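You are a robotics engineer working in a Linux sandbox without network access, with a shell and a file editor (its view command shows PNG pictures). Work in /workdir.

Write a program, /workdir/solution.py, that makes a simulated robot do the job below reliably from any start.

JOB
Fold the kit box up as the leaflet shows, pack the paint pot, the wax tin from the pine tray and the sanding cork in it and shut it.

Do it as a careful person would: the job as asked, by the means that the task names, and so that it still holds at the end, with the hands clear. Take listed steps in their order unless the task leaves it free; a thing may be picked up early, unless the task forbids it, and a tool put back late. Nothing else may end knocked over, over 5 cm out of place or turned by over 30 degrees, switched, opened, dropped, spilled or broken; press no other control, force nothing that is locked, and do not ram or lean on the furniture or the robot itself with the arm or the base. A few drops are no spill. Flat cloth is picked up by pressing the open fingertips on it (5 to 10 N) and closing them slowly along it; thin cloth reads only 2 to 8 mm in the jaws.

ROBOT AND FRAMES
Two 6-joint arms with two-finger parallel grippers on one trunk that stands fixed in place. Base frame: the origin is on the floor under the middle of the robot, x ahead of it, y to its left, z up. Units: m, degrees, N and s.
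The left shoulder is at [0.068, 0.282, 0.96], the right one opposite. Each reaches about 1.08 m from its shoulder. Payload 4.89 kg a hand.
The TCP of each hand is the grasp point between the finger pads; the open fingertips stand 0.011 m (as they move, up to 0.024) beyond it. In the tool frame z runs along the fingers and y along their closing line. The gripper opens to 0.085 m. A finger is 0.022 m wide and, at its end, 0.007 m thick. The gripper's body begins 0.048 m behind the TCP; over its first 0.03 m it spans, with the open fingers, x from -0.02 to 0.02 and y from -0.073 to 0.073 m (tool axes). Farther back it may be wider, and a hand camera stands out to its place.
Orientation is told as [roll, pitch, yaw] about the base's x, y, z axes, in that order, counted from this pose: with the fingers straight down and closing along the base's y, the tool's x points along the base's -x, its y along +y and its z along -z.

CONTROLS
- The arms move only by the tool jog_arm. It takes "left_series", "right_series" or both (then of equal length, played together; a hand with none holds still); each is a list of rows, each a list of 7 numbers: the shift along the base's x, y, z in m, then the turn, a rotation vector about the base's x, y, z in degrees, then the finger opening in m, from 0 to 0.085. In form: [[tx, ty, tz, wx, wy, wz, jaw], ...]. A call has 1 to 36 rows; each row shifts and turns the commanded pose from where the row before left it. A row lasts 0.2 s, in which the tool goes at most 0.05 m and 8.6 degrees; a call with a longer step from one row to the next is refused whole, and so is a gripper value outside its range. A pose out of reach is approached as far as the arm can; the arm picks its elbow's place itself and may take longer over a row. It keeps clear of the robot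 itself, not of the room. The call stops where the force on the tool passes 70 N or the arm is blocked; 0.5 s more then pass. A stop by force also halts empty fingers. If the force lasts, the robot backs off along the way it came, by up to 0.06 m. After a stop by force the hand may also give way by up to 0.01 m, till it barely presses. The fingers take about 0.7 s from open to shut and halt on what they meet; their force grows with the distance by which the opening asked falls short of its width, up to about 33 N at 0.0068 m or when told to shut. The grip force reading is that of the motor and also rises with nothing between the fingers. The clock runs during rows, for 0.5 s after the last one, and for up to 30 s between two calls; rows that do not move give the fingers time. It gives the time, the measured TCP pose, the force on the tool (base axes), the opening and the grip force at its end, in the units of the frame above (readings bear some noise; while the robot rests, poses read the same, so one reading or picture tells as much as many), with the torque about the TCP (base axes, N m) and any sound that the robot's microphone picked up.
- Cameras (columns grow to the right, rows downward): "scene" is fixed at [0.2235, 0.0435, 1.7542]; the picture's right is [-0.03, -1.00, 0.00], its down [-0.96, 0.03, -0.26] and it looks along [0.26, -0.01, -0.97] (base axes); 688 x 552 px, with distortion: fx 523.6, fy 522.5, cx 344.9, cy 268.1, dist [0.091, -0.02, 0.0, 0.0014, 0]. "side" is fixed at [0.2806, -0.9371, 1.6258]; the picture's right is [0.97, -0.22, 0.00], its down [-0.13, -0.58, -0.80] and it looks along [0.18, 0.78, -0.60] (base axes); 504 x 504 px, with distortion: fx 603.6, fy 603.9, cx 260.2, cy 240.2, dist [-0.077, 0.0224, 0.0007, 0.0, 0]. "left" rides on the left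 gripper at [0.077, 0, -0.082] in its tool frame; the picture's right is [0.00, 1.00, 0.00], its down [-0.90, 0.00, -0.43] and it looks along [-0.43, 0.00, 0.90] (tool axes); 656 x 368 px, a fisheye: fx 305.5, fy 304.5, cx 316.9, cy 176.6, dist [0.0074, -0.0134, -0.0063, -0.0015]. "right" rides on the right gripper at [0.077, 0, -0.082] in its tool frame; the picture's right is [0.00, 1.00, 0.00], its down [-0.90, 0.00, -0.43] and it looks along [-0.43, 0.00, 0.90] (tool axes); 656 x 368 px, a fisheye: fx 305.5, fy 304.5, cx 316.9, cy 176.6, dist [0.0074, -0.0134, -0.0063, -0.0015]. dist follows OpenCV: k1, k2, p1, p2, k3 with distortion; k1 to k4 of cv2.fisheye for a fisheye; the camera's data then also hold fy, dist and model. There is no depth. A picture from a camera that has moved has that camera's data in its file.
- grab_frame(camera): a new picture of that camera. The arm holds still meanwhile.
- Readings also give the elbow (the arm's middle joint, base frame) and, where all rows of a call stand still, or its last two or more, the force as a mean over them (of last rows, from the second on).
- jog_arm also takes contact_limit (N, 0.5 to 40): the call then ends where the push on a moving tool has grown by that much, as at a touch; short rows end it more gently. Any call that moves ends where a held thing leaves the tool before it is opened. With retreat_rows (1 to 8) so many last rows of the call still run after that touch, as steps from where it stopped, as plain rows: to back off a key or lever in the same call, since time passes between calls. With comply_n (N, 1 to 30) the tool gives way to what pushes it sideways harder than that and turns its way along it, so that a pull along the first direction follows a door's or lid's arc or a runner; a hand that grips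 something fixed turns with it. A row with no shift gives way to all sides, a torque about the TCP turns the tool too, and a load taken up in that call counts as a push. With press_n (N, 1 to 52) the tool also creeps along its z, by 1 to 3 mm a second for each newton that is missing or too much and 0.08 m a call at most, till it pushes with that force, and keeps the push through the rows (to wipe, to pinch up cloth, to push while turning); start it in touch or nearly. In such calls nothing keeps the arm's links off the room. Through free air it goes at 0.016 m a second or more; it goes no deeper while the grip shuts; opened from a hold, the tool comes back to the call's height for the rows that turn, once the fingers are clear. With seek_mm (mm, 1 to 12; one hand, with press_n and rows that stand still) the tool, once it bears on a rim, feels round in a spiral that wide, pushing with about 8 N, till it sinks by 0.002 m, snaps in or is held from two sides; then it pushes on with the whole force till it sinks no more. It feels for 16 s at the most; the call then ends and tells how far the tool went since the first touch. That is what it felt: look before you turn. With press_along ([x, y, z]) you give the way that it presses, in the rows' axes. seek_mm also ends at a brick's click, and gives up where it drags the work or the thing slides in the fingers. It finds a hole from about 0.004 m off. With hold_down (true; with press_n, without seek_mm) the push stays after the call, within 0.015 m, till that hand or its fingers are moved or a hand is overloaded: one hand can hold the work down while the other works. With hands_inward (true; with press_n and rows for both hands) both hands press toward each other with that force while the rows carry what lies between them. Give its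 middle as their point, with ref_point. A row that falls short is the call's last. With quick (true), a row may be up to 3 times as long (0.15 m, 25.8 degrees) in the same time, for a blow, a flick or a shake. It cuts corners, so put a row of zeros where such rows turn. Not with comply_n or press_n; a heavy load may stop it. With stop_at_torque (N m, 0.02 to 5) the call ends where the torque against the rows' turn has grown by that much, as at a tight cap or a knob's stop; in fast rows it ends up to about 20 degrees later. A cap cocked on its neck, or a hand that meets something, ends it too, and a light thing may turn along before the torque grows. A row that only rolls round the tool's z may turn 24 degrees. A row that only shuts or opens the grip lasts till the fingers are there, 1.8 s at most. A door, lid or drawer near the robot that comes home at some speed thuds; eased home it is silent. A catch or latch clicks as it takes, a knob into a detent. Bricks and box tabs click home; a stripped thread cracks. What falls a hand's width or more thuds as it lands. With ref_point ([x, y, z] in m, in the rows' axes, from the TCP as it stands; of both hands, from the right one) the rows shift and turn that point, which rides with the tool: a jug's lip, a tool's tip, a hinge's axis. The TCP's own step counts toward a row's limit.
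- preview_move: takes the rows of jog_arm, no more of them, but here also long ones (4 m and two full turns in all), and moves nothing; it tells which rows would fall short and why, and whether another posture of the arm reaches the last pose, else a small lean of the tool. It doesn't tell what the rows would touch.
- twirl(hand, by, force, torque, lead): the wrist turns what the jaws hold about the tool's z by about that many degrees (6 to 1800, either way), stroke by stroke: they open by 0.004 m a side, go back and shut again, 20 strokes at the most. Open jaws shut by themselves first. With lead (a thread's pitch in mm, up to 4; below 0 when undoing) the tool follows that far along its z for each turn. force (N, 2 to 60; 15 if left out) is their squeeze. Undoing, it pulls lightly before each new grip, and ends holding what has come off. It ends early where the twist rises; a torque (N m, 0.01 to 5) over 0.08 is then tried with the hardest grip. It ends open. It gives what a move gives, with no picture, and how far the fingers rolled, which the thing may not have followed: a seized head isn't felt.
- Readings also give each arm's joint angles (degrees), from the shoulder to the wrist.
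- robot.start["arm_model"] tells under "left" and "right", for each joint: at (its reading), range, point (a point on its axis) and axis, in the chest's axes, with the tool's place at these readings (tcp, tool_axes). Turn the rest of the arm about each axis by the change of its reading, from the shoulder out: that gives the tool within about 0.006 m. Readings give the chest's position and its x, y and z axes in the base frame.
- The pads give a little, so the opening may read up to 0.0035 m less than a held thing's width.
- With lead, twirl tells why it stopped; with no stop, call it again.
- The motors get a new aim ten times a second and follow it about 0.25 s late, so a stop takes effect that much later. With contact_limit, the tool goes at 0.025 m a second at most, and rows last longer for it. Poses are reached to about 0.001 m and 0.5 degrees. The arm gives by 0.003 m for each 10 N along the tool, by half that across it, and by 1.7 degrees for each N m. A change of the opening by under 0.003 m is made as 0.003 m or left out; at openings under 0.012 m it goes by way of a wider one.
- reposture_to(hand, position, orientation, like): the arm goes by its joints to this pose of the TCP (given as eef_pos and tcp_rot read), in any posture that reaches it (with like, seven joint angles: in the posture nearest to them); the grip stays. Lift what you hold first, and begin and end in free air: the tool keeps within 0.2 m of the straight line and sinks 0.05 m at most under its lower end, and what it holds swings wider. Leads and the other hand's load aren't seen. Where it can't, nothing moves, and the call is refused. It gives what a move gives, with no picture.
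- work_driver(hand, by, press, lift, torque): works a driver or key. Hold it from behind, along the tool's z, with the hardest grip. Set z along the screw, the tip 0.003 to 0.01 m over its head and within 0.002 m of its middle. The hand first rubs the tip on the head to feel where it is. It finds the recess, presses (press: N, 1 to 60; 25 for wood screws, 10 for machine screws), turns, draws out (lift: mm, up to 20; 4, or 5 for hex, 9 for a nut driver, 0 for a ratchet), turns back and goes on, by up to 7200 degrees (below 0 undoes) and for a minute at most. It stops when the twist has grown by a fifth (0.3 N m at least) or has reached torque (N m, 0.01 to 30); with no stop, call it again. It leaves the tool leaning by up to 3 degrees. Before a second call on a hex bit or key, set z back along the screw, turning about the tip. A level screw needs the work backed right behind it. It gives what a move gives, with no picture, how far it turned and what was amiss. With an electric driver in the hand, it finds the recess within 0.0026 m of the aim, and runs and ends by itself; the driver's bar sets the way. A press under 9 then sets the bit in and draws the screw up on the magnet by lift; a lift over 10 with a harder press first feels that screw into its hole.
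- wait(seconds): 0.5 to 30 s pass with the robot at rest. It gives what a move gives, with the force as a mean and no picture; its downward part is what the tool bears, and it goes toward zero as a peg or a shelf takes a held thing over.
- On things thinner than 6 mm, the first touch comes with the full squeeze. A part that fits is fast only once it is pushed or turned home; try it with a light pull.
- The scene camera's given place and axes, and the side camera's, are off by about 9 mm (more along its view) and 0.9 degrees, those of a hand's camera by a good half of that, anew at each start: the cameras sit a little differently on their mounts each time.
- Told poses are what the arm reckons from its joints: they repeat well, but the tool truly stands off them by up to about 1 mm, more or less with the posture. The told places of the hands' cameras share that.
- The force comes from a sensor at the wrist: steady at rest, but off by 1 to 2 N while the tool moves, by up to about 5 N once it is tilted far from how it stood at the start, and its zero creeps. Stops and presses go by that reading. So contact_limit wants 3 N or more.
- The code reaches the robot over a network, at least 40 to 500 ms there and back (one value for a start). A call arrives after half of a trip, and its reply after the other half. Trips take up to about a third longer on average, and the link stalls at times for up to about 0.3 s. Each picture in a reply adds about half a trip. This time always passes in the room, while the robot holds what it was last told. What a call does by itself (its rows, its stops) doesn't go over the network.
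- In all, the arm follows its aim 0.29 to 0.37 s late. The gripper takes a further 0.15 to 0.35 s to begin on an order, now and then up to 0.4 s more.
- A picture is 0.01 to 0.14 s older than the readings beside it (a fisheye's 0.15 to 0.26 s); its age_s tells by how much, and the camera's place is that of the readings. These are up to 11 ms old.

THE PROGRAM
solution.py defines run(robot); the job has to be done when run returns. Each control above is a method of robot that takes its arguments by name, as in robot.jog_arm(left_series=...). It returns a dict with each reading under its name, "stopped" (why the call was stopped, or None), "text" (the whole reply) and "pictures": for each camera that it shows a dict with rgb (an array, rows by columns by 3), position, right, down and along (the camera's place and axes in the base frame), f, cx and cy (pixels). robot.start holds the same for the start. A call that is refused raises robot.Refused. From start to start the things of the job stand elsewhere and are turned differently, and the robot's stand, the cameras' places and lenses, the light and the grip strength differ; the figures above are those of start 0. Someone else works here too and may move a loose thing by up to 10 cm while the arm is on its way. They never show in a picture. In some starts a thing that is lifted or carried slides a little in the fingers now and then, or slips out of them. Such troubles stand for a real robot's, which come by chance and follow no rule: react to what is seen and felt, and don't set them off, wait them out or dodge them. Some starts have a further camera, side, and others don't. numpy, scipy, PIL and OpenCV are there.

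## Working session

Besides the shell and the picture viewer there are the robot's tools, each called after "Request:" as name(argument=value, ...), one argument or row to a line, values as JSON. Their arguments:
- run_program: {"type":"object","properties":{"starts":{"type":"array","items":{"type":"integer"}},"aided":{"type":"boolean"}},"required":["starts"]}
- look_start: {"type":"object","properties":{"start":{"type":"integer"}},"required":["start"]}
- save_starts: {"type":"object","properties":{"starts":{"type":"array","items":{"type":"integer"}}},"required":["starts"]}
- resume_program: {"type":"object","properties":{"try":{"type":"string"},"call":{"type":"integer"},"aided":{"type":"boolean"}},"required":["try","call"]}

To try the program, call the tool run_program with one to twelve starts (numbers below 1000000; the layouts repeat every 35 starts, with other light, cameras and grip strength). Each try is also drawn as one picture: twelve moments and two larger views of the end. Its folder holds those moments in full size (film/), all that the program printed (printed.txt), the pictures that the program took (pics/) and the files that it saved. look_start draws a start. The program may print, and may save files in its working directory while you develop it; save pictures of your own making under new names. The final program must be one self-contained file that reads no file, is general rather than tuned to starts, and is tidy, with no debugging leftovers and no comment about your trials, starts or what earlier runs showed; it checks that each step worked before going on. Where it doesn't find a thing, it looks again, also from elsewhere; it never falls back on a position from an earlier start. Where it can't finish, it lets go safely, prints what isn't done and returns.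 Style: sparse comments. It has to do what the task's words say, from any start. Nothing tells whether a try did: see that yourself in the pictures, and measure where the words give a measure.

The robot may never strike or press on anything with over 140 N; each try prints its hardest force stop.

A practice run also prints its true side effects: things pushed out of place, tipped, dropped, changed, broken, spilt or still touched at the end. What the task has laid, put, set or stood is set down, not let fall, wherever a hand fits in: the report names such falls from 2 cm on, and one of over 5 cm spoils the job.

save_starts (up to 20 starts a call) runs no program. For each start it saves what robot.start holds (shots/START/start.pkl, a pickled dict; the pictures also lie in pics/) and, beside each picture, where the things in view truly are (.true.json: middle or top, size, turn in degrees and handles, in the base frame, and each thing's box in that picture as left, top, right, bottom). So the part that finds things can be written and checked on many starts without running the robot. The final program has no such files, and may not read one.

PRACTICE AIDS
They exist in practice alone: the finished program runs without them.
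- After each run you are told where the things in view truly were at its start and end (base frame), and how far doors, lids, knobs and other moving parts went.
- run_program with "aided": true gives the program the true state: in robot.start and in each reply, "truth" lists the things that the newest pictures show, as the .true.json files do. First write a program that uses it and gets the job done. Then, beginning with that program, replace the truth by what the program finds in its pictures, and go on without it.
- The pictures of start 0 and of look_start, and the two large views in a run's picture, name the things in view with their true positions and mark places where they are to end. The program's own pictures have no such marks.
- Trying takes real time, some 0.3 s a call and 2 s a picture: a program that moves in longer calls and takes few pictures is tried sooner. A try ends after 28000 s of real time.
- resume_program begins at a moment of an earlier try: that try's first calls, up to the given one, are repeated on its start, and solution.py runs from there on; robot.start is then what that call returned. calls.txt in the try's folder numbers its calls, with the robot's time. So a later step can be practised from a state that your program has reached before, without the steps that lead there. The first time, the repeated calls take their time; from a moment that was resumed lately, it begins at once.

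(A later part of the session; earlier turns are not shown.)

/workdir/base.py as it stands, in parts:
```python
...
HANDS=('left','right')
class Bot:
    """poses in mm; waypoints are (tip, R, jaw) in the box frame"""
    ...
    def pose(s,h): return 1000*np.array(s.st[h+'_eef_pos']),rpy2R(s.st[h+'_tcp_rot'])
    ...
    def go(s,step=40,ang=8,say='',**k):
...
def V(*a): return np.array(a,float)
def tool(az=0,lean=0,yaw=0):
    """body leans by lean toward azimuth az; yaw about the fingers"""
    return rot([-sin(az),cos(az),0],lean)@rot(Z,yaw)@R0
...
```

Request:
resume_program(
  try="020_start29",
  call=252,
  aided=true,
)

```text
start 29: the program ran to its end; ended at 541 s after 37 calls; force stops 0; side effects: none; picture: runs/021_start29/film.png
truly, at the start (base frame, m): kit box middle [0.446, 0.186, 0.741], turned -90.0 degrees; paint pot middle [0.308, -0.203, 0.756], turned -24.0 degrees; kit box inside top [0.447, 0.186, 0.742], turned -90.0 degrees; wax tin middle [0.339, -0.134, 0.754], turned -24.0 degrees; sanding cork middle [0.371, -0.063, 0.754], turned -24.0 degrees; kit box left lid wing middle [0.638, 0.286, 0.741], turned to 0.0 degrees (shut 90.0, open 0.0); kit box lid middle [0.635, 0.186, 0.741], turned to 0.0 degrees (shut 90.0, open 0.0); kit box left back ear middle [0.542, 0.296, 0.741], turned to 0.0 degrees (shut 90.0, open 0.0); kit box back wall middle [0.542, 0.186, 0.741], turned to -0.0 degrees (shut 90.0, open 0.0); kit box lid flap middle [0.723, 0.186, 0.741], turned to 0.0 degrees (shut 90.0, open 0.0); kit box right lid wing middle [0.638, 0.085, 0.741], turned to 0.0 degrees (shut 90.0, open 0.0); kit box right back ear middle [0.541, 0.076, 0.741], turned to 0.0 degrees (shut 90.0, open 0.0); kit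 box left side middle [0.446, 0.296, 0.741], turned to -0.0 degrees (shut 90.0, open 0.0); pine tray middle [0.34, -0.132, 0.746], turned -24.0 degrees; yellow t-shirt middle [0.889, 0.306, 0.775], its own corners (two of the hem, then the upper outer ends) [[0.913, 0.246, 0.741], [0.866, 0.297, 0.741], [0.9, 0.412, 0.741], [0.928, 0.33, 0.741]], the middle of its top edge [0.91, 0.322, 0.817], 17% lying open; kit box right side middle [0.446, 0.076, 0.741], turned to -0.0 degrees (shut 90.0, open 0.0)
truly, at the end (base frame, m): kit box middle [0.407, 0.197, 0.741], turned -112.0 degrees; paint pot middle [0.395, 0.239, 0.754], turned -110.0 degrees; kit box inside top [0.408, 0.196, 0.742], turned -112.0 degrees; wax tin middle [0.455, 0.217, 0.752], turned -112.0 degrees; sanding cork middle [0.397, 0.169, 0.752], turned -23.0 degrees; kit box right lid wing middle [0.385, 0.119, 0.822], turned to 90.0 degrees (shut 90.0, open 0.0); kit box left lid wing middle [0.446, 0.267, 0.822], turned to 90.1 degrees (shut 90.0, open 0.0); kit box right side middle [0.375, 0.119, 0.768], turned to 89.4 degrees (shut 90.0, open 0.0); kit box lid flap middle [0.372, 0.211, 0.858], turned to 97.9 degrees (shut 90.0, open 0.0); kit box left side middle [0.439, 0.274, 0.768], turned to 89.4 degrees (shut 90.0, open 0.0); kit box right back ear middle [0.448, 0.119, 0.768], turned to 89.3 degrees (shut 90.0, open 0.0); kit box lid middle [0.43, 0.187, 0.835], turned to 57.5 degrees (shut 90.0, open 0.0); pine tray middle [0.34, -0.132, 0.746], turned -24.0 degrees; kit box wall top middle [0.345, 0.222, 0.794], turned to 88.5 degrees (shut 90.0, open 0.0); kit box left back ear middle [0.491, 0.222, 0.768], turned to 89.3 degrees (shut 90.0, open 0.0); kit box back wall middle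 [0.474, 0.169, 0.767], turned to 83.3 degrees (shut 90.0, open 0.0)
truly, parts that move: kit box left lid wing turns from 90 (shut) to 0 (open) degrees: 0 at the start, 0 to 90.2 on the way, 90.1 at the end; kit box lid turns from 90 (shut) to 0 (open) degrees: 0 at the start, 0 to 92.5 on the way, 57.5 at the end; kit box left back ear turns from 90 (shut) to 0 (open) degrees: 0 at the start, 0 to 90.1 on the way, 89.3 at the end; kit box back wall turns from 90 (shut) to 0 (open) degrees: -0 at the start, -0 to 90.5 on the way, 83.3 at the end; kit box lid flap turns from 90 (shut) to 0 (open) degrees: 0 at the start, 0 to 130.6 on the way, 97.9 at the end; kit box right lid wing turns from 90 (shut) to 0 (open) degrees: 0 at the start, 0 to 90 on the way, 90 at the end; kit box right back ear turns from 90 (shut) to 0 (open) degrees: 0 at the start, 0 to 90.1 on the way, 89.3 at the end; kit box left side turns from 90 (shut) to 0 (open) degrees: -0 at the start, -0 to 89.4 on the way, 89.4 at the end
 F [-1.1 -2.2 -0.5] jaw 0.0  
   [6] {'bw': 8.4, 'llw': 90.2, 'rlw': 90.0, 'lid': 30.4, 'lf': 98.5} [0. 1. 1.] -90.0 0
[7] 498.1 up r tip [150.9 -77.2  81. ] err [-0.7 -0.  -0.5] F [-0.1 -2.8 -1. ] jaw 0.0  
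   [8] {'bw': 31.5, 'llw': 90.2, 'rlw': 90.0, 'lid': 38.6, 'lf': 98.5} [0. 1. 1.] -90.0 0
[9] 500.4 up r tip [ 95.5 -73.5 106.8] err [-0.5  0.5 -0.6] F [ 0.1 -0.2  0.7] jaw 0.0  
   [10] {'bw': 58.8, 'llw': 90.2, 'rlw': 90.0, 'lid': 44.0, 'lf': 98.5} [0. 1. 1.] -90.0 0
[11] 502.6 up r tip [ 50.7 -68.6 106.8] err [-0.6  0.6 -0.8] F [-0.7 -0.2  0.4] jaw 0.0  
   [12] {'bw': 82.9, 'llw': 90.2, 'rlw': 90.0, 'lid': 42.3, 'lf': 98.5} [0. 1. 1.] -90.0 0
[13] 504.0  l tip [-70.7   0.1  66.1] err [11.9  0.2 41.1] F [ 0.   0.1 -0.6] jaw 70.3 stopped in row 3 (left hand): the held thing left the tool; the comman 
   [15] {'bw': 85.0, 'llw': 90.2, 'rlw': 90.0, 'lid': 38.1, 'lf': 104.1} [0. 1. 1.] -90.0 0
[16] 508.9 shut r tip [ 36.2 -65.5  98.2] err [-0.3  0.4 -0.1] F [ 0.6 -1.2  1.8] jaw 0.0  
   [17] {'bw': 90.5, 'llw': 90.2, 'rlw': 90.0, 'lid': 43.6, 'lf': 122.7} [0. 2. 1.] -91.0 0
[18] 510.6 shut r tip [ 28.6 -63.7  91.3] err [ 1.6 -0.2  3.6] F [ 5.5 -3.1  8. ] jaw 0.0  
   [19] {'bw': 90.5, 'llw': 90.2, 'rlw': 90.0, 'lid': 50.3, 'lf': 130.6} [5. 7. 3.] -96.0 2
[20] 512.5 shut r tip [ 25.2 -62.3  85.4] err [ 3.3 -0.5  6.3] F [ 7.6 -5.4 15.2] jaw 0.0  
   [21] {'bw': 90.5, 'llw': 90.2, 'rlw': 90.0, 'lid': 56.5, 'lf': 126.8} [18. 15.  9.] -105.0 5
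[22] 514.0 shut r tip [ 23.5 -62.4  83.1] err [ 6.  -0.6 12.2] F [11.6 -6.9 26.3] jaw 0.0  
   [23] {'bw': 90.5, 'llw': 90.2, 'rlw': 90.0, 'lid': 59.4, 'lf': 125.9} [21. 16. 11.] -107.0 7
[24] 515.7 shut r tip [ 12.9 -62.   62.3] err [-0.7 -0.1 -0.9] F [-0.4 -0.7  1.1] jaw 0.0  
   [25] {'bw': 90.4, 'llw': 90.2, 'rlw': 90.0, 'lid': 84.5, 'lf': 98.3} [26.  8.  1.] -112.0 0
[26] 517.3 shut r tip [ 11.3 -61.5  57.6] err [-0.3  0.4 -0. ] F [-0.4 -0.2  1.5] jaw 0.0  
   [27] {'bw': 90.5, 'llw': 90.2, 'rlw': 90.0, 'lid': 89.8, 'lf': 98.0} [26.  8.  1.] -112.0 0
[28] 518.6 shut r tip [ 11.3 -61.4  55. ] err [-0.2  0.4  0.1] F [-0.5 -0.1  1.8] jaw 0.0  
   [29] {'bw': 90.4, 'llw': 90.2, 'rlw': 90.0, 'lid': 92.5, 'lf': 97.9} [26.  8.  1.] -112.0 0
   [31] {'bw': 86.3, 'llw': 90.1, 'rlw': 90.0, 'lid': 73.8, 'lf': 97.9} [26.  8.  1.] -112.0 0
   [34] {'bw': 83.3, 'llw': 90.1, 'rlw': 90.0, 'lid': 57.5, 'lf': 97.9} [26.  8.  1.] -112.0 0
   [35] {'bw': 83.3, 'llw': 90.1, 'rlw': 90.0, 'lid': 57.5, 'lf': 97.9} [26.  8.  1.] -112.0 0
```

```bash
cd /workdir
cat > e.py <<'E'
def pv(b,h,tip,R):
    p=tip-R[:,2]*24; p0,Ra=b.pose(h)
    mid=V(p[0],p[1],p0[2])
    rows=[list((mid-p0)/1000)+list(Rot.from_matrix(R@Ra.T).as_rotvec(degrees=True))+[0.0],list((p-mid)/1000)+[0,0,0,0.0]]
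    r=b.r.preview_move(**{h+'_series':[[float(x) for x in q] for q in rows]})
    return r['text']
def run(robot):
    b=Bot(robot)
    b.go(left=[(V(550,400,1000),tool(),0)],right=[(V(550,-400,1000),tool(),0)])
    seen={}
    for h in HANDS:
        for lean in (0,20,30):
            print(h,lean)
            for y in (130,190,250):
                out=[]
                for x in (250,280,310,340,370):
                    t=pv(b,h,V(x,y,795),tool(180,lean,0)); k=''.join(c for c in t if not c.isdigit())
                    if k not in seen: seen[k]=(len(seen),t)
                    out.append(seen[k][0])
                print(' y',y,out)
    for i,t in seen.values(): print(i,t[:330])
E
cat base.py e.py > solution.py; python3 -c "import solution"
```

```text
(no output)
```

Request:
run_program(
  starts=[29],
  aided=true,
)

```text
start 29: the program ran to its end; ended at 21 s after 91 calls; force stops 0; side effects: none; picture: runs/022_start29/film.png
truly, at the start (base frame, m): kit box middle [0.446, 0.186, 0.741], turned -90.0 degrees; paint pot middle [0.308, -0.203, 0.756], turned -24.0 degrees; kit box inside top [0.447, 0.186, 0.742], turned -90.0 degrees; wax tin middle [0.339, -0.134, 0.754], turned -24.0 degrees; sanding cork middle [0.371, -0.063, 0.754], turned -24.0 degrees; kit box left lid wing middle [0.638, 0.286, 0.741], turned to 0.0 degrees (shut 90.0, open 0.0); kit box lid middle [0.635, 0.186, 0.741], turned to 0.0 degrees (shut 90.0, open 0.0); kit box left back ear middle [0.542, 0.296, 0.741], turned to 0.0 degrees (shut 90.0, open 0.0); kit box back wall middle [0.542, 0.186, 0.741], turned to -0.0 degrees (shut 90.0, open 0.0); kit box lid flap middle [0.723, 0.186, 0.741], turned to 0.0 degrees (shut 90.0, open 0.0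); kit box right lid wing middle [0.638, 0.085, 0.741], turned to 0.0 degrees (shut 90.0, open 0.0); kit box right back ear middle [0.541, 0.076, 0.741], turned to 0.0 degrees (shut 90.0, open 0.0); kit box left side middle [0.446, 0.296, 0.741], turned to -0.0 degrees (shut 90.0, open 0.0); pine tray middle [0.34, -0.132, 0.746], turned -24.0 degrees; yellow t-shirt middle [0.889, 0.306, 0.775], its own corners (two of the hem, then the upper outer ends) [[0.913, 0.246, 0.741], [0.866, 0.297, 0.741], [0.9, 0.412, 0.741], [0.928, 0.33, 0.741]], the middle of its top edge [0.91, 0.322, 0.817], 17% lying open; kit box right side middle [0.446, 0.076, 0.741], turned to -0.0 degrees (shut 90.0, open 0.0)
truly, at the end (base frame, m): kit box middle [0.446, 0.186, 0.741], turned -90.0 degrees; paint pot middle [0.308, -0.203, 0.756], turned -24.0 degrees; kit box inside top [0.447, 0.186, 0.742], turned -90.0 degrees; wax tin middle [0.339, -0.134, 0.754], turned -24.0 degrees; sanding cork middle [0.371, -0.063, 0.754], turned -24.0 degrees; kit box left back ear middle [0.542, 0.296, 0.741], turned to 0.0 degrees (shut 90.0, open 0.0); kit box left lid wing middle [0.638, 0.286, 0.741], turned to 0.0 degrees (shut 90.0, open 0.0); kit box left side middle [0.446, 0.296, 0.741], turned to -0.0 degrees (shut 90.0, open 0.0); kit box back wall middle [0.542, 0.186, 0.741], turned to -0.0 degrees (shut 90.0, open 0.0); kit box left front ear middle [0.35, 0.296, 0.741], turned to -0.0 degrees (shut 90.0, open 0.0); kit box lid middle [0.635, 0.186, 0.741], turned to 0.0 degrees (shut 90.0, open 0.0); kit box lid flap middle [0.723, 0.186, 0.741], turned to 0.0 degrees (shut 90.0, open 0.0); kit box front wall middle [0.35, 0.186, 0.741], turned to -0.0 degrees (shut 90.0,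 open 0.0); kit box wall top middle [0.321, 0.186, 0.741], turned to -0.0 degrees (shut 90.0, open 0.0); yellow t-shirt middle [0.889, 0.306, 0.775], its own corners (two of the hem, then the upper outer ends) [[0.913, 0.246, 0.741], [0.866, 0.297, 0.741], [0.9, 0.412, 0.741], [0.928, 0.33, 0.741]], the middle of its top edge [0.91, 0.322, 0.817], 17% lying open; kit box right back ear middle [0.541, 0.076, 0.741], turned to 0.0 degrees (shut 90.0, open 0.0)
truly, parts that move: kit box left lid wing turns from 90 (shut) to 0 (open) degrees: 0 at the start, 0 to 0 on the way, 0 at the end; kit box lid turns from 90 (shut) to 0 (open) degrees: 0 at the start, 0 to 0 on the way, 0 at the end; kit box left back ear turns from 90 (shut) to 0 (open) degrees: 0 at the start, 0 to 0 on the way, 0 at the end; kit box back wall turns from 90 (shut) to 0 (open) degrees: -0 at the start, -0 to -0 on the way, -0 at the end; kit box lid flap turns from 90 (shut) to 0 (open) degrees: 0 at the start, 0 to 0 on the way, 0 at the end; kit box right lid wing turns from 90 (shut) to 0 (open) degrees: 0 at the start, 0 to 0 on the way, 0 at the end; kit box right back ear turns from 90 (shut) to 0 (open) degrees: 0 at the start, 0 to 0 on the way, 0 at the end; kit box left side turns from 90 (shut) to 0 (open) degrees: -0 at the start, -0 to -0 on the way, -0 at the end
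left 0
 y 130 [0, 0, 0, 0, 0]
 y 190 [0, 0, 0, 0, 0]
 y 250 [0, 0, 0, 0, 0]
left 20
 y 130 [0, 0, 0, 0, 0]
 y 190 [1, 1, 0, 0, 0]
 y 250 [2, 2, 2, 1, 0]
left 30
 y 130 [0, 0, 0, 0, 0]
 y 190 [2, 1, 1, 1, 0]
 y 250 [2, 2, 2, 2, 1]
right 0
 y 130 [0, 0, 0, 0, 0]
 y 190 [0, 0, 0, 0, 0]
 y 250 [3, 0, 0, 0, 0]
right 20
 y 130 [0, 0, 0, 0, 0]
 y 190 [4, 0, 0, 0, 0]
 y 250 [5, 4, 0, 0, 0]
right 30
 y 130 [0, 0, 0, 0, 0]
 y 190 [5, 3, 0, 0, 0]
 y 250 [5, 5, 5, 6, 0]
0 every row is in reach
1 left hand would fall short: row 2 (row 2: the arm would meet the robot's body; short by 0.039 m and 0.0 degrees; no clear posture reaches the last pose from here; it does with the tool turned by [-14.0, 0.0, -5.0] degrees about the base axes)
2 left hand would fall short: row 2 (row 2: the arm would meet the robot's body; short by 0.095 m and 0.0 degrees; another posture of the arm reaches the last pose)
3 right hand would fall short: row 2 (row 2: the arm would meet the other arm; short by 0.14 m and 0.0 degrees; no clear posture reaches the last pose from here; it does with the tool turned by [0.0, 15.0, 0.0] degrees about the base axes)
4 right hand would fall short: row 1, 2 (row 1: the arm would meet the other arm; short by 0.01 m and 0.0 degrees; no clear posture reaches the last pose from here; it does with the tool turned by [-10.0, 11.0, -4.0] degrees about the base axes)
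5 right hand would fall short: row 1, 2 (row 1: the arm would meet the other arm; short by 0.052 m and 1.0 degrees; no clear posture reaches the last pose from here; it does with the tool turned by [20.0, 21.0, 7.0] degrees about the base axes)
6 right hand would fall short: row 2 (row 2: the arm would meet the other arm; short by 0.016 m and 0.0 degrees; no clear posture reaches the last pose from here; it does with the tool turned by [-9.0, 11.0, -5.0] degrees about the base axes)
```

```bash
cd /workdir && head -24 runs/022_start29/printed.txt | cut -c1-100
```

```text
left 0
 y 130 [0, 0, 0, 0, 0]
 y 190 [0, 0, 0, 0, 0]
 y 250 [0, 0, 0, 0, 0]
left 20
 y 130 [0, 0, 0, 0, 0]
 y 190 [1, 1, 0, 0, 0]
 y 250 [2, 2, 2, 1, 0]
left 30
 y 130 [0, 0, 0, 0, 0]
 y 190 [2, 1, 1, 1, 0]
 y 250 [2, 2, 2, 2, 1]
right 0
 y 130 [0, 0, 0, 0, 0]
 y 190 [0, 0, 0, 0, 0]
 y 250 [3, 0, 0, 0, 0]
right 20
 y 130 [0, 0, 0, 0, 0]
 y 190 [4, 0, 0, 0, 0]
 y 250 [5, 4, 0, 0, 0]
right 30
 y 130 [0, 0, 0, 0, 0]
 y 190 [5, 3, 0, 0, 0]
 y 250 [5, 5, 5, 6, 0]
```

```bash
cd /workdir && cat base.py
```

```text
import numpy as np, pickle, time
from scipy.spatial.transform import Rotation as Rot
R0=np.diag([-1.,1,-1])
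np.set_printoptions(suppress=True,precision=1,linewidth=200)
def R2rpy(R): return Rot.from_matrix(R@R0.T).as_euler('xyz',degrees=True)
def rpy2R(rpy): return Rot.from_euler('xyz',rpy,degrees=True).as_matrix()@R0
def rot(ax,deg):
    ax=np.asarray(ax,float); return Rot.from_rotvec(ax/np.linalg.norm(ax)*deg,degrees=True).as_matrix()
X,Y,Z=np.eye(3)
def sin(a): return np.sin(np.radians(a))
def cos(a): return np.cos(np.radians(a))
def span(a,b,step): return np.linspace(a,b,int(np.ceil(abs(b-a)/step))+1)
def reach(jaw): return (np.sqrt(57.15**2-(jaw/2-5.5)**2)-32.9)
HANDS=('left','right')
class Bot:
    """poses in mm; waypoints are (tip, R, jaw) in the box frame"""
    def __init__(s,robot):
        s.r=robot; s.st=dict(robot.start); s.T={}; s.n=0
        s.take(robot.start)
        s.jaw={h:min(85,1000*s.st[h+'_opening']) for h in HANDS}
        s.cmd={}
        for h in HANDS: s.sync(h)
        s.o=np.zeros(3); s.Rb=np.eye(3)
    def take(s,r):
        s.st.update(r)
        tr=r.get('truth')
        if tr:
            for t in (tr['things'] if isinstance(tr,dict) else tr): s.T[t['name']]=t
    def pose(s,h): return 1000*np.array(s.st[h+'_eef_pos']),rpy2R(s.st[h+'_tcp_rot'])
    def F(s,h): return np.array(s.st[h+'_contact_force'])
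    def sync(s,h):
        p,R=s.pose(h); f=R.T@s.F(h)
        s.cmd[h]=(p-R@(f*[.15,.15,.3]),R)
    def tip(s,h,cmd=False):
        p,R=s.cmd[h] if cmd else s.pose(h)
        return s.Rb.T@(p+R[:,2]*reach(s.jaw[h])-s.o)
    def ori(s,h): return s.Rb.T@s.cmd[h][1]
    def go(s,step=40,ang=8,say='',**k):
        way={h:k.pop(h) for h in HANDS if h in k}
        if 'press_along' in k: k['press_along']=[float(x) for x in s.Rb@np.array(k['press_along'],float)]
        n=max(len(w) for w in way.values())
        todo=[{h:(s.o+s.Rb@np.asarray(w[min(i,len(w)-1)][0],float),s.Rb@w[min(i,len(w)-1)][1],w[min(i,len(w)-1)][2]) for h,w in way.items()} for i in range(n)]
        for h in way:
            p,R=s.pose(h)
            if np.linalg.norm(s.F(h))<2.5 and np.linalg.norm(p-s.cmd[h][0])>1.5: s.cmd[h]=(p,R)
        while todo:
            cur={h:(s.cmd[h][0]+s.cmd[h][1][:,2]*reach(s.jaw[h]),s.cmd[h][1],s.jaw[h]) for h in way}
            fine=[]
            for goal in todo:
                w={h:Rot.from_matrix(goal[h][1]@cur[h][1].T).as_rotvec(degrees=True) for h in way}
                m=max([1]+[int(np.ceil(max(np.linalg.norm(goal[h][0]-cur[h][0])/step,np.linalg.norm(w[h])/ang)-1e-6)) for h in way])
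                for q in np.arange(1,m+1)/m:
                    fine.append({h:(cur[h][0]+(goal[h][0]-cur[h][0])*q,Rot.from_rotvec(w[h]*q,degrees=True).as_matrix()@cur[h][1],cur[h][2]+(goal[h][2]-cur[h][2])*q) for h in way})
                cur=goal
            rows={h:[] for h in way}
            for goal in fine[:36]:
                for h in way:
                    t,R,j=goal[h]; p=t-R[:,2]*reach(j)
                    w=Rot.from_matrix(R@s.cmd[h][1].T).as_rotvec(degrees=True)
                    rows[h].append([float(x) for x in list((p-s.cmd[h][0])/1000)+list(w)+[min(0.085,max(0,j/1000))]])
                    s.cmd[h]=(p,R); s.jaw[h]=j
            r=s.r.jog_arm(**{h+'_series':rows[h] for h in way},**k); s.take(r); s.n+=1
            todo=fine[36:]; stop=r['stopped'] or ''
            for h in way:
                err=s.Rb.T@(s.pose(h)[0]-s.cmd[h][0])
                if stop or 'press_n' in k: s.sync(h)
                extra=[l for l in r['text'].split('\n') if not l.startswith(('left','right','time','chest','stopped','stops so'))]
                if (say and not todo) or (stop and 'changed by' not in stop) or extra or (np.abs(err).max()>5 and np.linalg.norm(s.F(h))<5 and not stop and 'press_n' not in k):
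                    print(f"[{s.n}] {s.st['time_s']} {say} {h[0]} tip",s.tip(h),'err',err,'F',s.Rb.T@s.F(h),'jaw',round(s.st[h+'_opening']*1000,1),stop[:70],extra or '')
            if 'left the tool' in stop:
                i=int(stop.split('row ')[1].split()[0]); todo=fine[i:]
                for h in way: s.jaw[h]=fine[i-1][h][2]
            elif 'changed by' in stop: break
            elif stop:
                s.look('side','scene','left','right'); raise RuntimeError(stop)
        return r
    def look(s,*cams):
        for c in cams or ('scene',):
            r=s.r.grab_frame(camera=c); s.take(r); s.n+=1
        B=s.T.get('kit box',{})
        print(f'   [{s.n}]',{''.join(w[0] for w in n[8:].split()) if n[8:]!='lid' else 'lid':t['now'] for n,t in s.T.items() if 'now' in t and abs(t['now'])>0.7 and not (abs(t['now']-90)<2 and n.endswith(('ear','side','top','front wall','inner wall')))},s.Rb.T@(1000*np.array(B.get('centre'))-s.o),B.get('yaw'),B.get('tilt'))
        return r
    def frame(s):
        b=s.T['kit box']; s.Rb=rot(Z,b['yaw']+90); s.o=1000*np.array(b['centre'][:2]+[0.74]); print('frame',s.o,b['yaw']+90)
def V(*a): return np.array(a,float)
def tool(az=0,lean=0,yaw=0):
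    """body leans by lean toward azimuth az; yaw about the fingers"""
    return rot([-sin(az),cos(az),0],lean)@rot(Z,yaw)@R0
def other(h): return 'left' if h=='right' else 'right'
def hold(b,h,u,v,R,n=38):
    b.go(**{h:[(V(u,v,80),R,0),(V(u,v,7),R,0)]})
    f0=b.Rb.T@b.F(h); d=V(0,0,0)
    for _ in range(3):
        t=b.tip(h,True)
        b.go(**{h:[(t+d,R,0)]*(5 if _==0 else 3)},press_n=n,press_along=[0,0,-1],hold_down=True)
        f=b.Rb.T@b.F(h)-f0; d=V(f[0],f[1],0)/4
        if np.hypot(*f[:2])<3 and f[2]>n-8: break
def up(b,h,w=90,jaw=None):
    t=b.tip(h); b.go(**{h:[(V(t[0],t[1],w),b.ori(h),b.jaw[h] if jaw is None else jaw)]})
def azim(d): return np.degrees(np.arctan2(d[1],d[0]))
def pry(b,h,hinge,out,L,R,top=72,push=14):
    """lift a flat panel by friction on its edge; returns where the edge was felt"""
    p=hinge+out*(L+11+5)
    b.go(**{h:[(p+90*Z,R,0),(p+5*Z,R,0)]})
    f0=b.Rb.T@b.F(h)
    b.go(**{h:[(p-6*Z,R,0)]},step=2,contact_limit=4)
    p[2]=b.tip(h)[2]-0.7
    t=p-out*7
    b.go(**{h:[(p,R,0),(t,R,0)]},step=3)
    for _ in range(5):
        f=b.Rb.T@b.F(h)-f0
        if f@out>push-2: break
        t=t-out*min(3,(push-f@out)/3.3)
        b.go(**{h:[(t,R,0)]},step=1.5)
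    felt=b.tip(h); pre=(felt-t)@out; print('  edge',felt,f,pre)
    hinge=hinge+out*((felt-hinge)@out-11-L)
    pre=max(pre,3.5)
    way=[(hinge+out*11+(out*cos(a)+Z*sin(a))*(L-pre)+Z*felt[2],R,0) for a in span(0,top,6)[1:]]
    b.go(**{h:way},say='pry')
    t=way[-1][0]
    b.go(**{h:[(t+Z*8+out*6,R,0),(hinge+out*(L+17)+Z*(L+6),R,0)]}); b.look(h)
    return hinge
def fold_way(hinge,out,L,top,R,low=13):
    way=[]
    for a in list(span(20,90,7))+list(span(90,top,8)[1:]):
        d=out*cos(a)+Z*sin(a)
        if a<=90: p=hinge+L*d-Z*(low-1)+out*1.2
        else: p=hinge+Z*0.8+(L-low)*d+0.8*(out*sin(a)-Z*cos(a))
        way.append((p+out*11,R,0))
    return way
def crease(b,h,hinge,out,L,top,dwell,R):
    hinge=pry(b,h,hinge,out,L,R)
    way=fold_way(hinge,out,L,top,R)
    b.go(**{h:[(way[0][0]+out*4,R,0)]+way+way[-1:]*int(5*dwell)},say='fold'); b.look(h)
    b.go(**{h:way[:10:-2]+[(hinge+out*45+Z*(L-9),R,0),(hinge+out*45+Z*90,R,0)]}); b.look(h)
def chain(A,rho,r,off=0.8):
    """point on the outer face of the inner wall, r from its crease"""
    d=lambda a:V(-cos(a),0,sin(a))
    return V(-69.5,0,0.8)+53*d(A)+4.8*d(A+rho/2)+r*d(A+rho)+off*d(A+rho-90)
def front(b,h):
    R=tool(); out=-X; v=-10*Y
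    du=pry(b,h,V(-125,0,0)+v,out,55,R,top=78)[0]+125; print('du',du)
    way=[]
    for A,rho in [(0,r) for r in span(18,50,8)]+[(A,50) for A in span(0,88,6)[1:]]:
        way.append(chain(A,rho,52.7)-Z*13 if A+rho<90 else chain(A,rho,40))
    way=[(p+v+X*(du-11),R,0) for p in way]
    way=[(way[0][0]-X*4,R,0)]+way
    for a,c in((0,6),(6,11),(11,16),(16,25)):
        b.go(**{h:way[a:c]},say='front'); b.look(h)
    b.go(**{h:way[-1:]*10+[(V(-110,-10,115),R,0),(V(-165,-10,130),R,0)]}); b.look(h)
    v=-30*Y
    def grip(inner,lean,jaw,c):
        R=tool(180,lean,90); y=rot(-Y,lean)@X
        return (inner-y*(jaw/2+c)+v+X*du,R,jaw)
    way=[grip(chain(40,20,40),25,85,9)]
    b.go(**{h:[(way[0][0]+V(-15,0,50),)+way[0][1:],way[0]]})
    way=[grip(chain(A,rho,40),lean,85,7) for A,rho,lean in((55,25,25),(70,30,25),(82,35,22),(88,40,18),(89,50,14),(89,60,10),(89,75,10))]
    b.go(**{h:way},step=10,say='roll1'); b.look(h)
    def both(rho,r):
        p=chain(89,rho,r); lean=np.interp(rho,[100,150],[10,0])
        return grip(p,lean,max(0,(p[0]+71)/cos(lean)),0)
    way=[grip(chain(89,90,42),10,65,0)]+[both(rho,42) for rho in (100,110,120,130)]
    b.go(**{h:way},step=5,say='roll2'); b.look(h)
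    b.go(**{h:[both(rho,40) for rho in (140,150,160,168)]},step=5,say='roll3'); b.look(h)
    p,R,j=both(176,38)
    b.go(**{h:[(p,R,j)]*3},step=5,say='roll4'); b.look(h)
    p=V(-67.1+du,-30,16)
    b.go(**{h:[(p,R,3)]*5},step=5,say='roll5'); b.look(h)
    b.go(**{h:[(p,R,30)]*3+[(p+Z*80,R,30)]}); b.look(h)
def ear(b,h,s,e,top=154,side=87,w=30,dwell=3):
    r=36; wall=83.5+w/np.tan(np.radians(side))
    H=V(e*67.3,s*(83.5+(w+8)/np.tan(np.radians(side))),w)
    def axes(a): return V(e*cos(a),-s*sin(a),0),V(e*sin(a),s*cos(a),0)
    def wrench(a,slack=0):
        d,n=axes(a); y=V(e,0,0)
        for _ in range(4):
            x=np.cross(y,Z)
            f1=H+r*d+n*(11*abs(n@x)+3.5*abs(n@y)+1+slack)
            f2=V(e*26,s*(wall-1-slack-11*abs(x[1])-3.5*abs(y[1])),w)
            y=(f1-f2)/np.linalg.norm(f1-f2)
        yaw=azim(y*e)-90*s
        return ((f1+f2)/2,tool(yaw=(yaw+180)%360-180),min(85,np.linalg.norm(f1-f2)-7))
    p,R,j=wrench(-8,6)
    b.go(**{h:[(p+Z*60,R,j)]})
    b.go(**{h:[(p,R,j)]+[wrench(a) for a in span(0,100,8)]},step=15,say='wrench'); b.look(h)
    p,R,j=wrench(25,6)
    b.go(**{h:[wrench(a,3) for a in(80,60,40)]+[(p,R,j),(p+Z*55,R,j)]}); b.look(h)
    R=tool()
    def at(a):
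        d,n=axes(a)
        return H+r*d+n*(11*abs(sin(a))+3.5*abs(cos(a))+1)
    way=[(at(a)+V(0,s*46,0),R,85) for a in span(20,115,12)]
    b.go(**{h:[(way[0][0]+Z*55,R,85)]+way},say='ear')
    gap=47*np.tan(np.radians(180-top))+2
    c=V(e*(67.3-36),H[1]+s*(1.5-gap/2),w)
    b.go(**{h:[(c,R,gap)]*(1+5*dwell)},step=3,say='pinch')
    b.look(h)
    b.go(**{h:way[::-1][:1]},step=4)
    b.go(**{h:way[::-1][1:6]+[(way[::-1][5][0]+Z*55,R,85)]})
def lidpt(A,rho,r,off=0.8):
    d=lambda a:V(cos(a),0,sin(a))
    return V(69.5,0,0.8)+53.1*d(A)+r*d(A+rho)+off*d(A+rho-90)
def pack(b,name,width,spot):
    h='right'; T=b.T[name]; c=b.Rb.T@(1000*np.array(T['centre'])-b.o); print(name,T.get('size'),c,T['yaw'])
    yaw=T['yaw']-azim(b.Rb[:,0])+(0 if 'cork' in name else 90); yaw=(yaw+90)%180-90
    R=tool(yaw=yaw); p=V(c[0],c[1],14)
    b.go(right=[(p+Z*110,R,width+20),(p+Z*30,R,width+20)]); b.look(h)
    b.go(right=[(p,R,width+20)],step=15)
    b.go(right=[(p,R,width-8)],say='grip')
    R1=tool(); j=width-8
    b.go(right=[(p+Z*90,R,j),(V(*spot,104),R1,j),(V(*spot,18),R1,j)],step=30,say='over')
    b.go(right=[(V(*spot,6),R1,j)],step=2,contact_limit=4,say='down')
    t=b.tip(h)
    b.go(right=[(t,R1,width+6)]*2,say='open')
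    b.go(right=[(t+Z*100,R1,width+6)],step=25); b.look(h)
FINGER=np.array([(x,y,-h) for x in(-11,0,11) for h in range(0,38) for y in((-7,7) if h<6 else(-12.5,12.5))],float)
def rod(A,rho,r,v,lean):
    R=tool(-90,lean,90); n=V(sin(A+rho),0,-cos(A+rho))
    pts=FINGER@R.T; pts=pts[pts[:,1]+v>-80.5]
    p=lidpt(A,rho,r)-n*(pts@n).min()+v*Y
    p[2]=max(p[2],11*sin(lean)+1)
    return p,R,0
```

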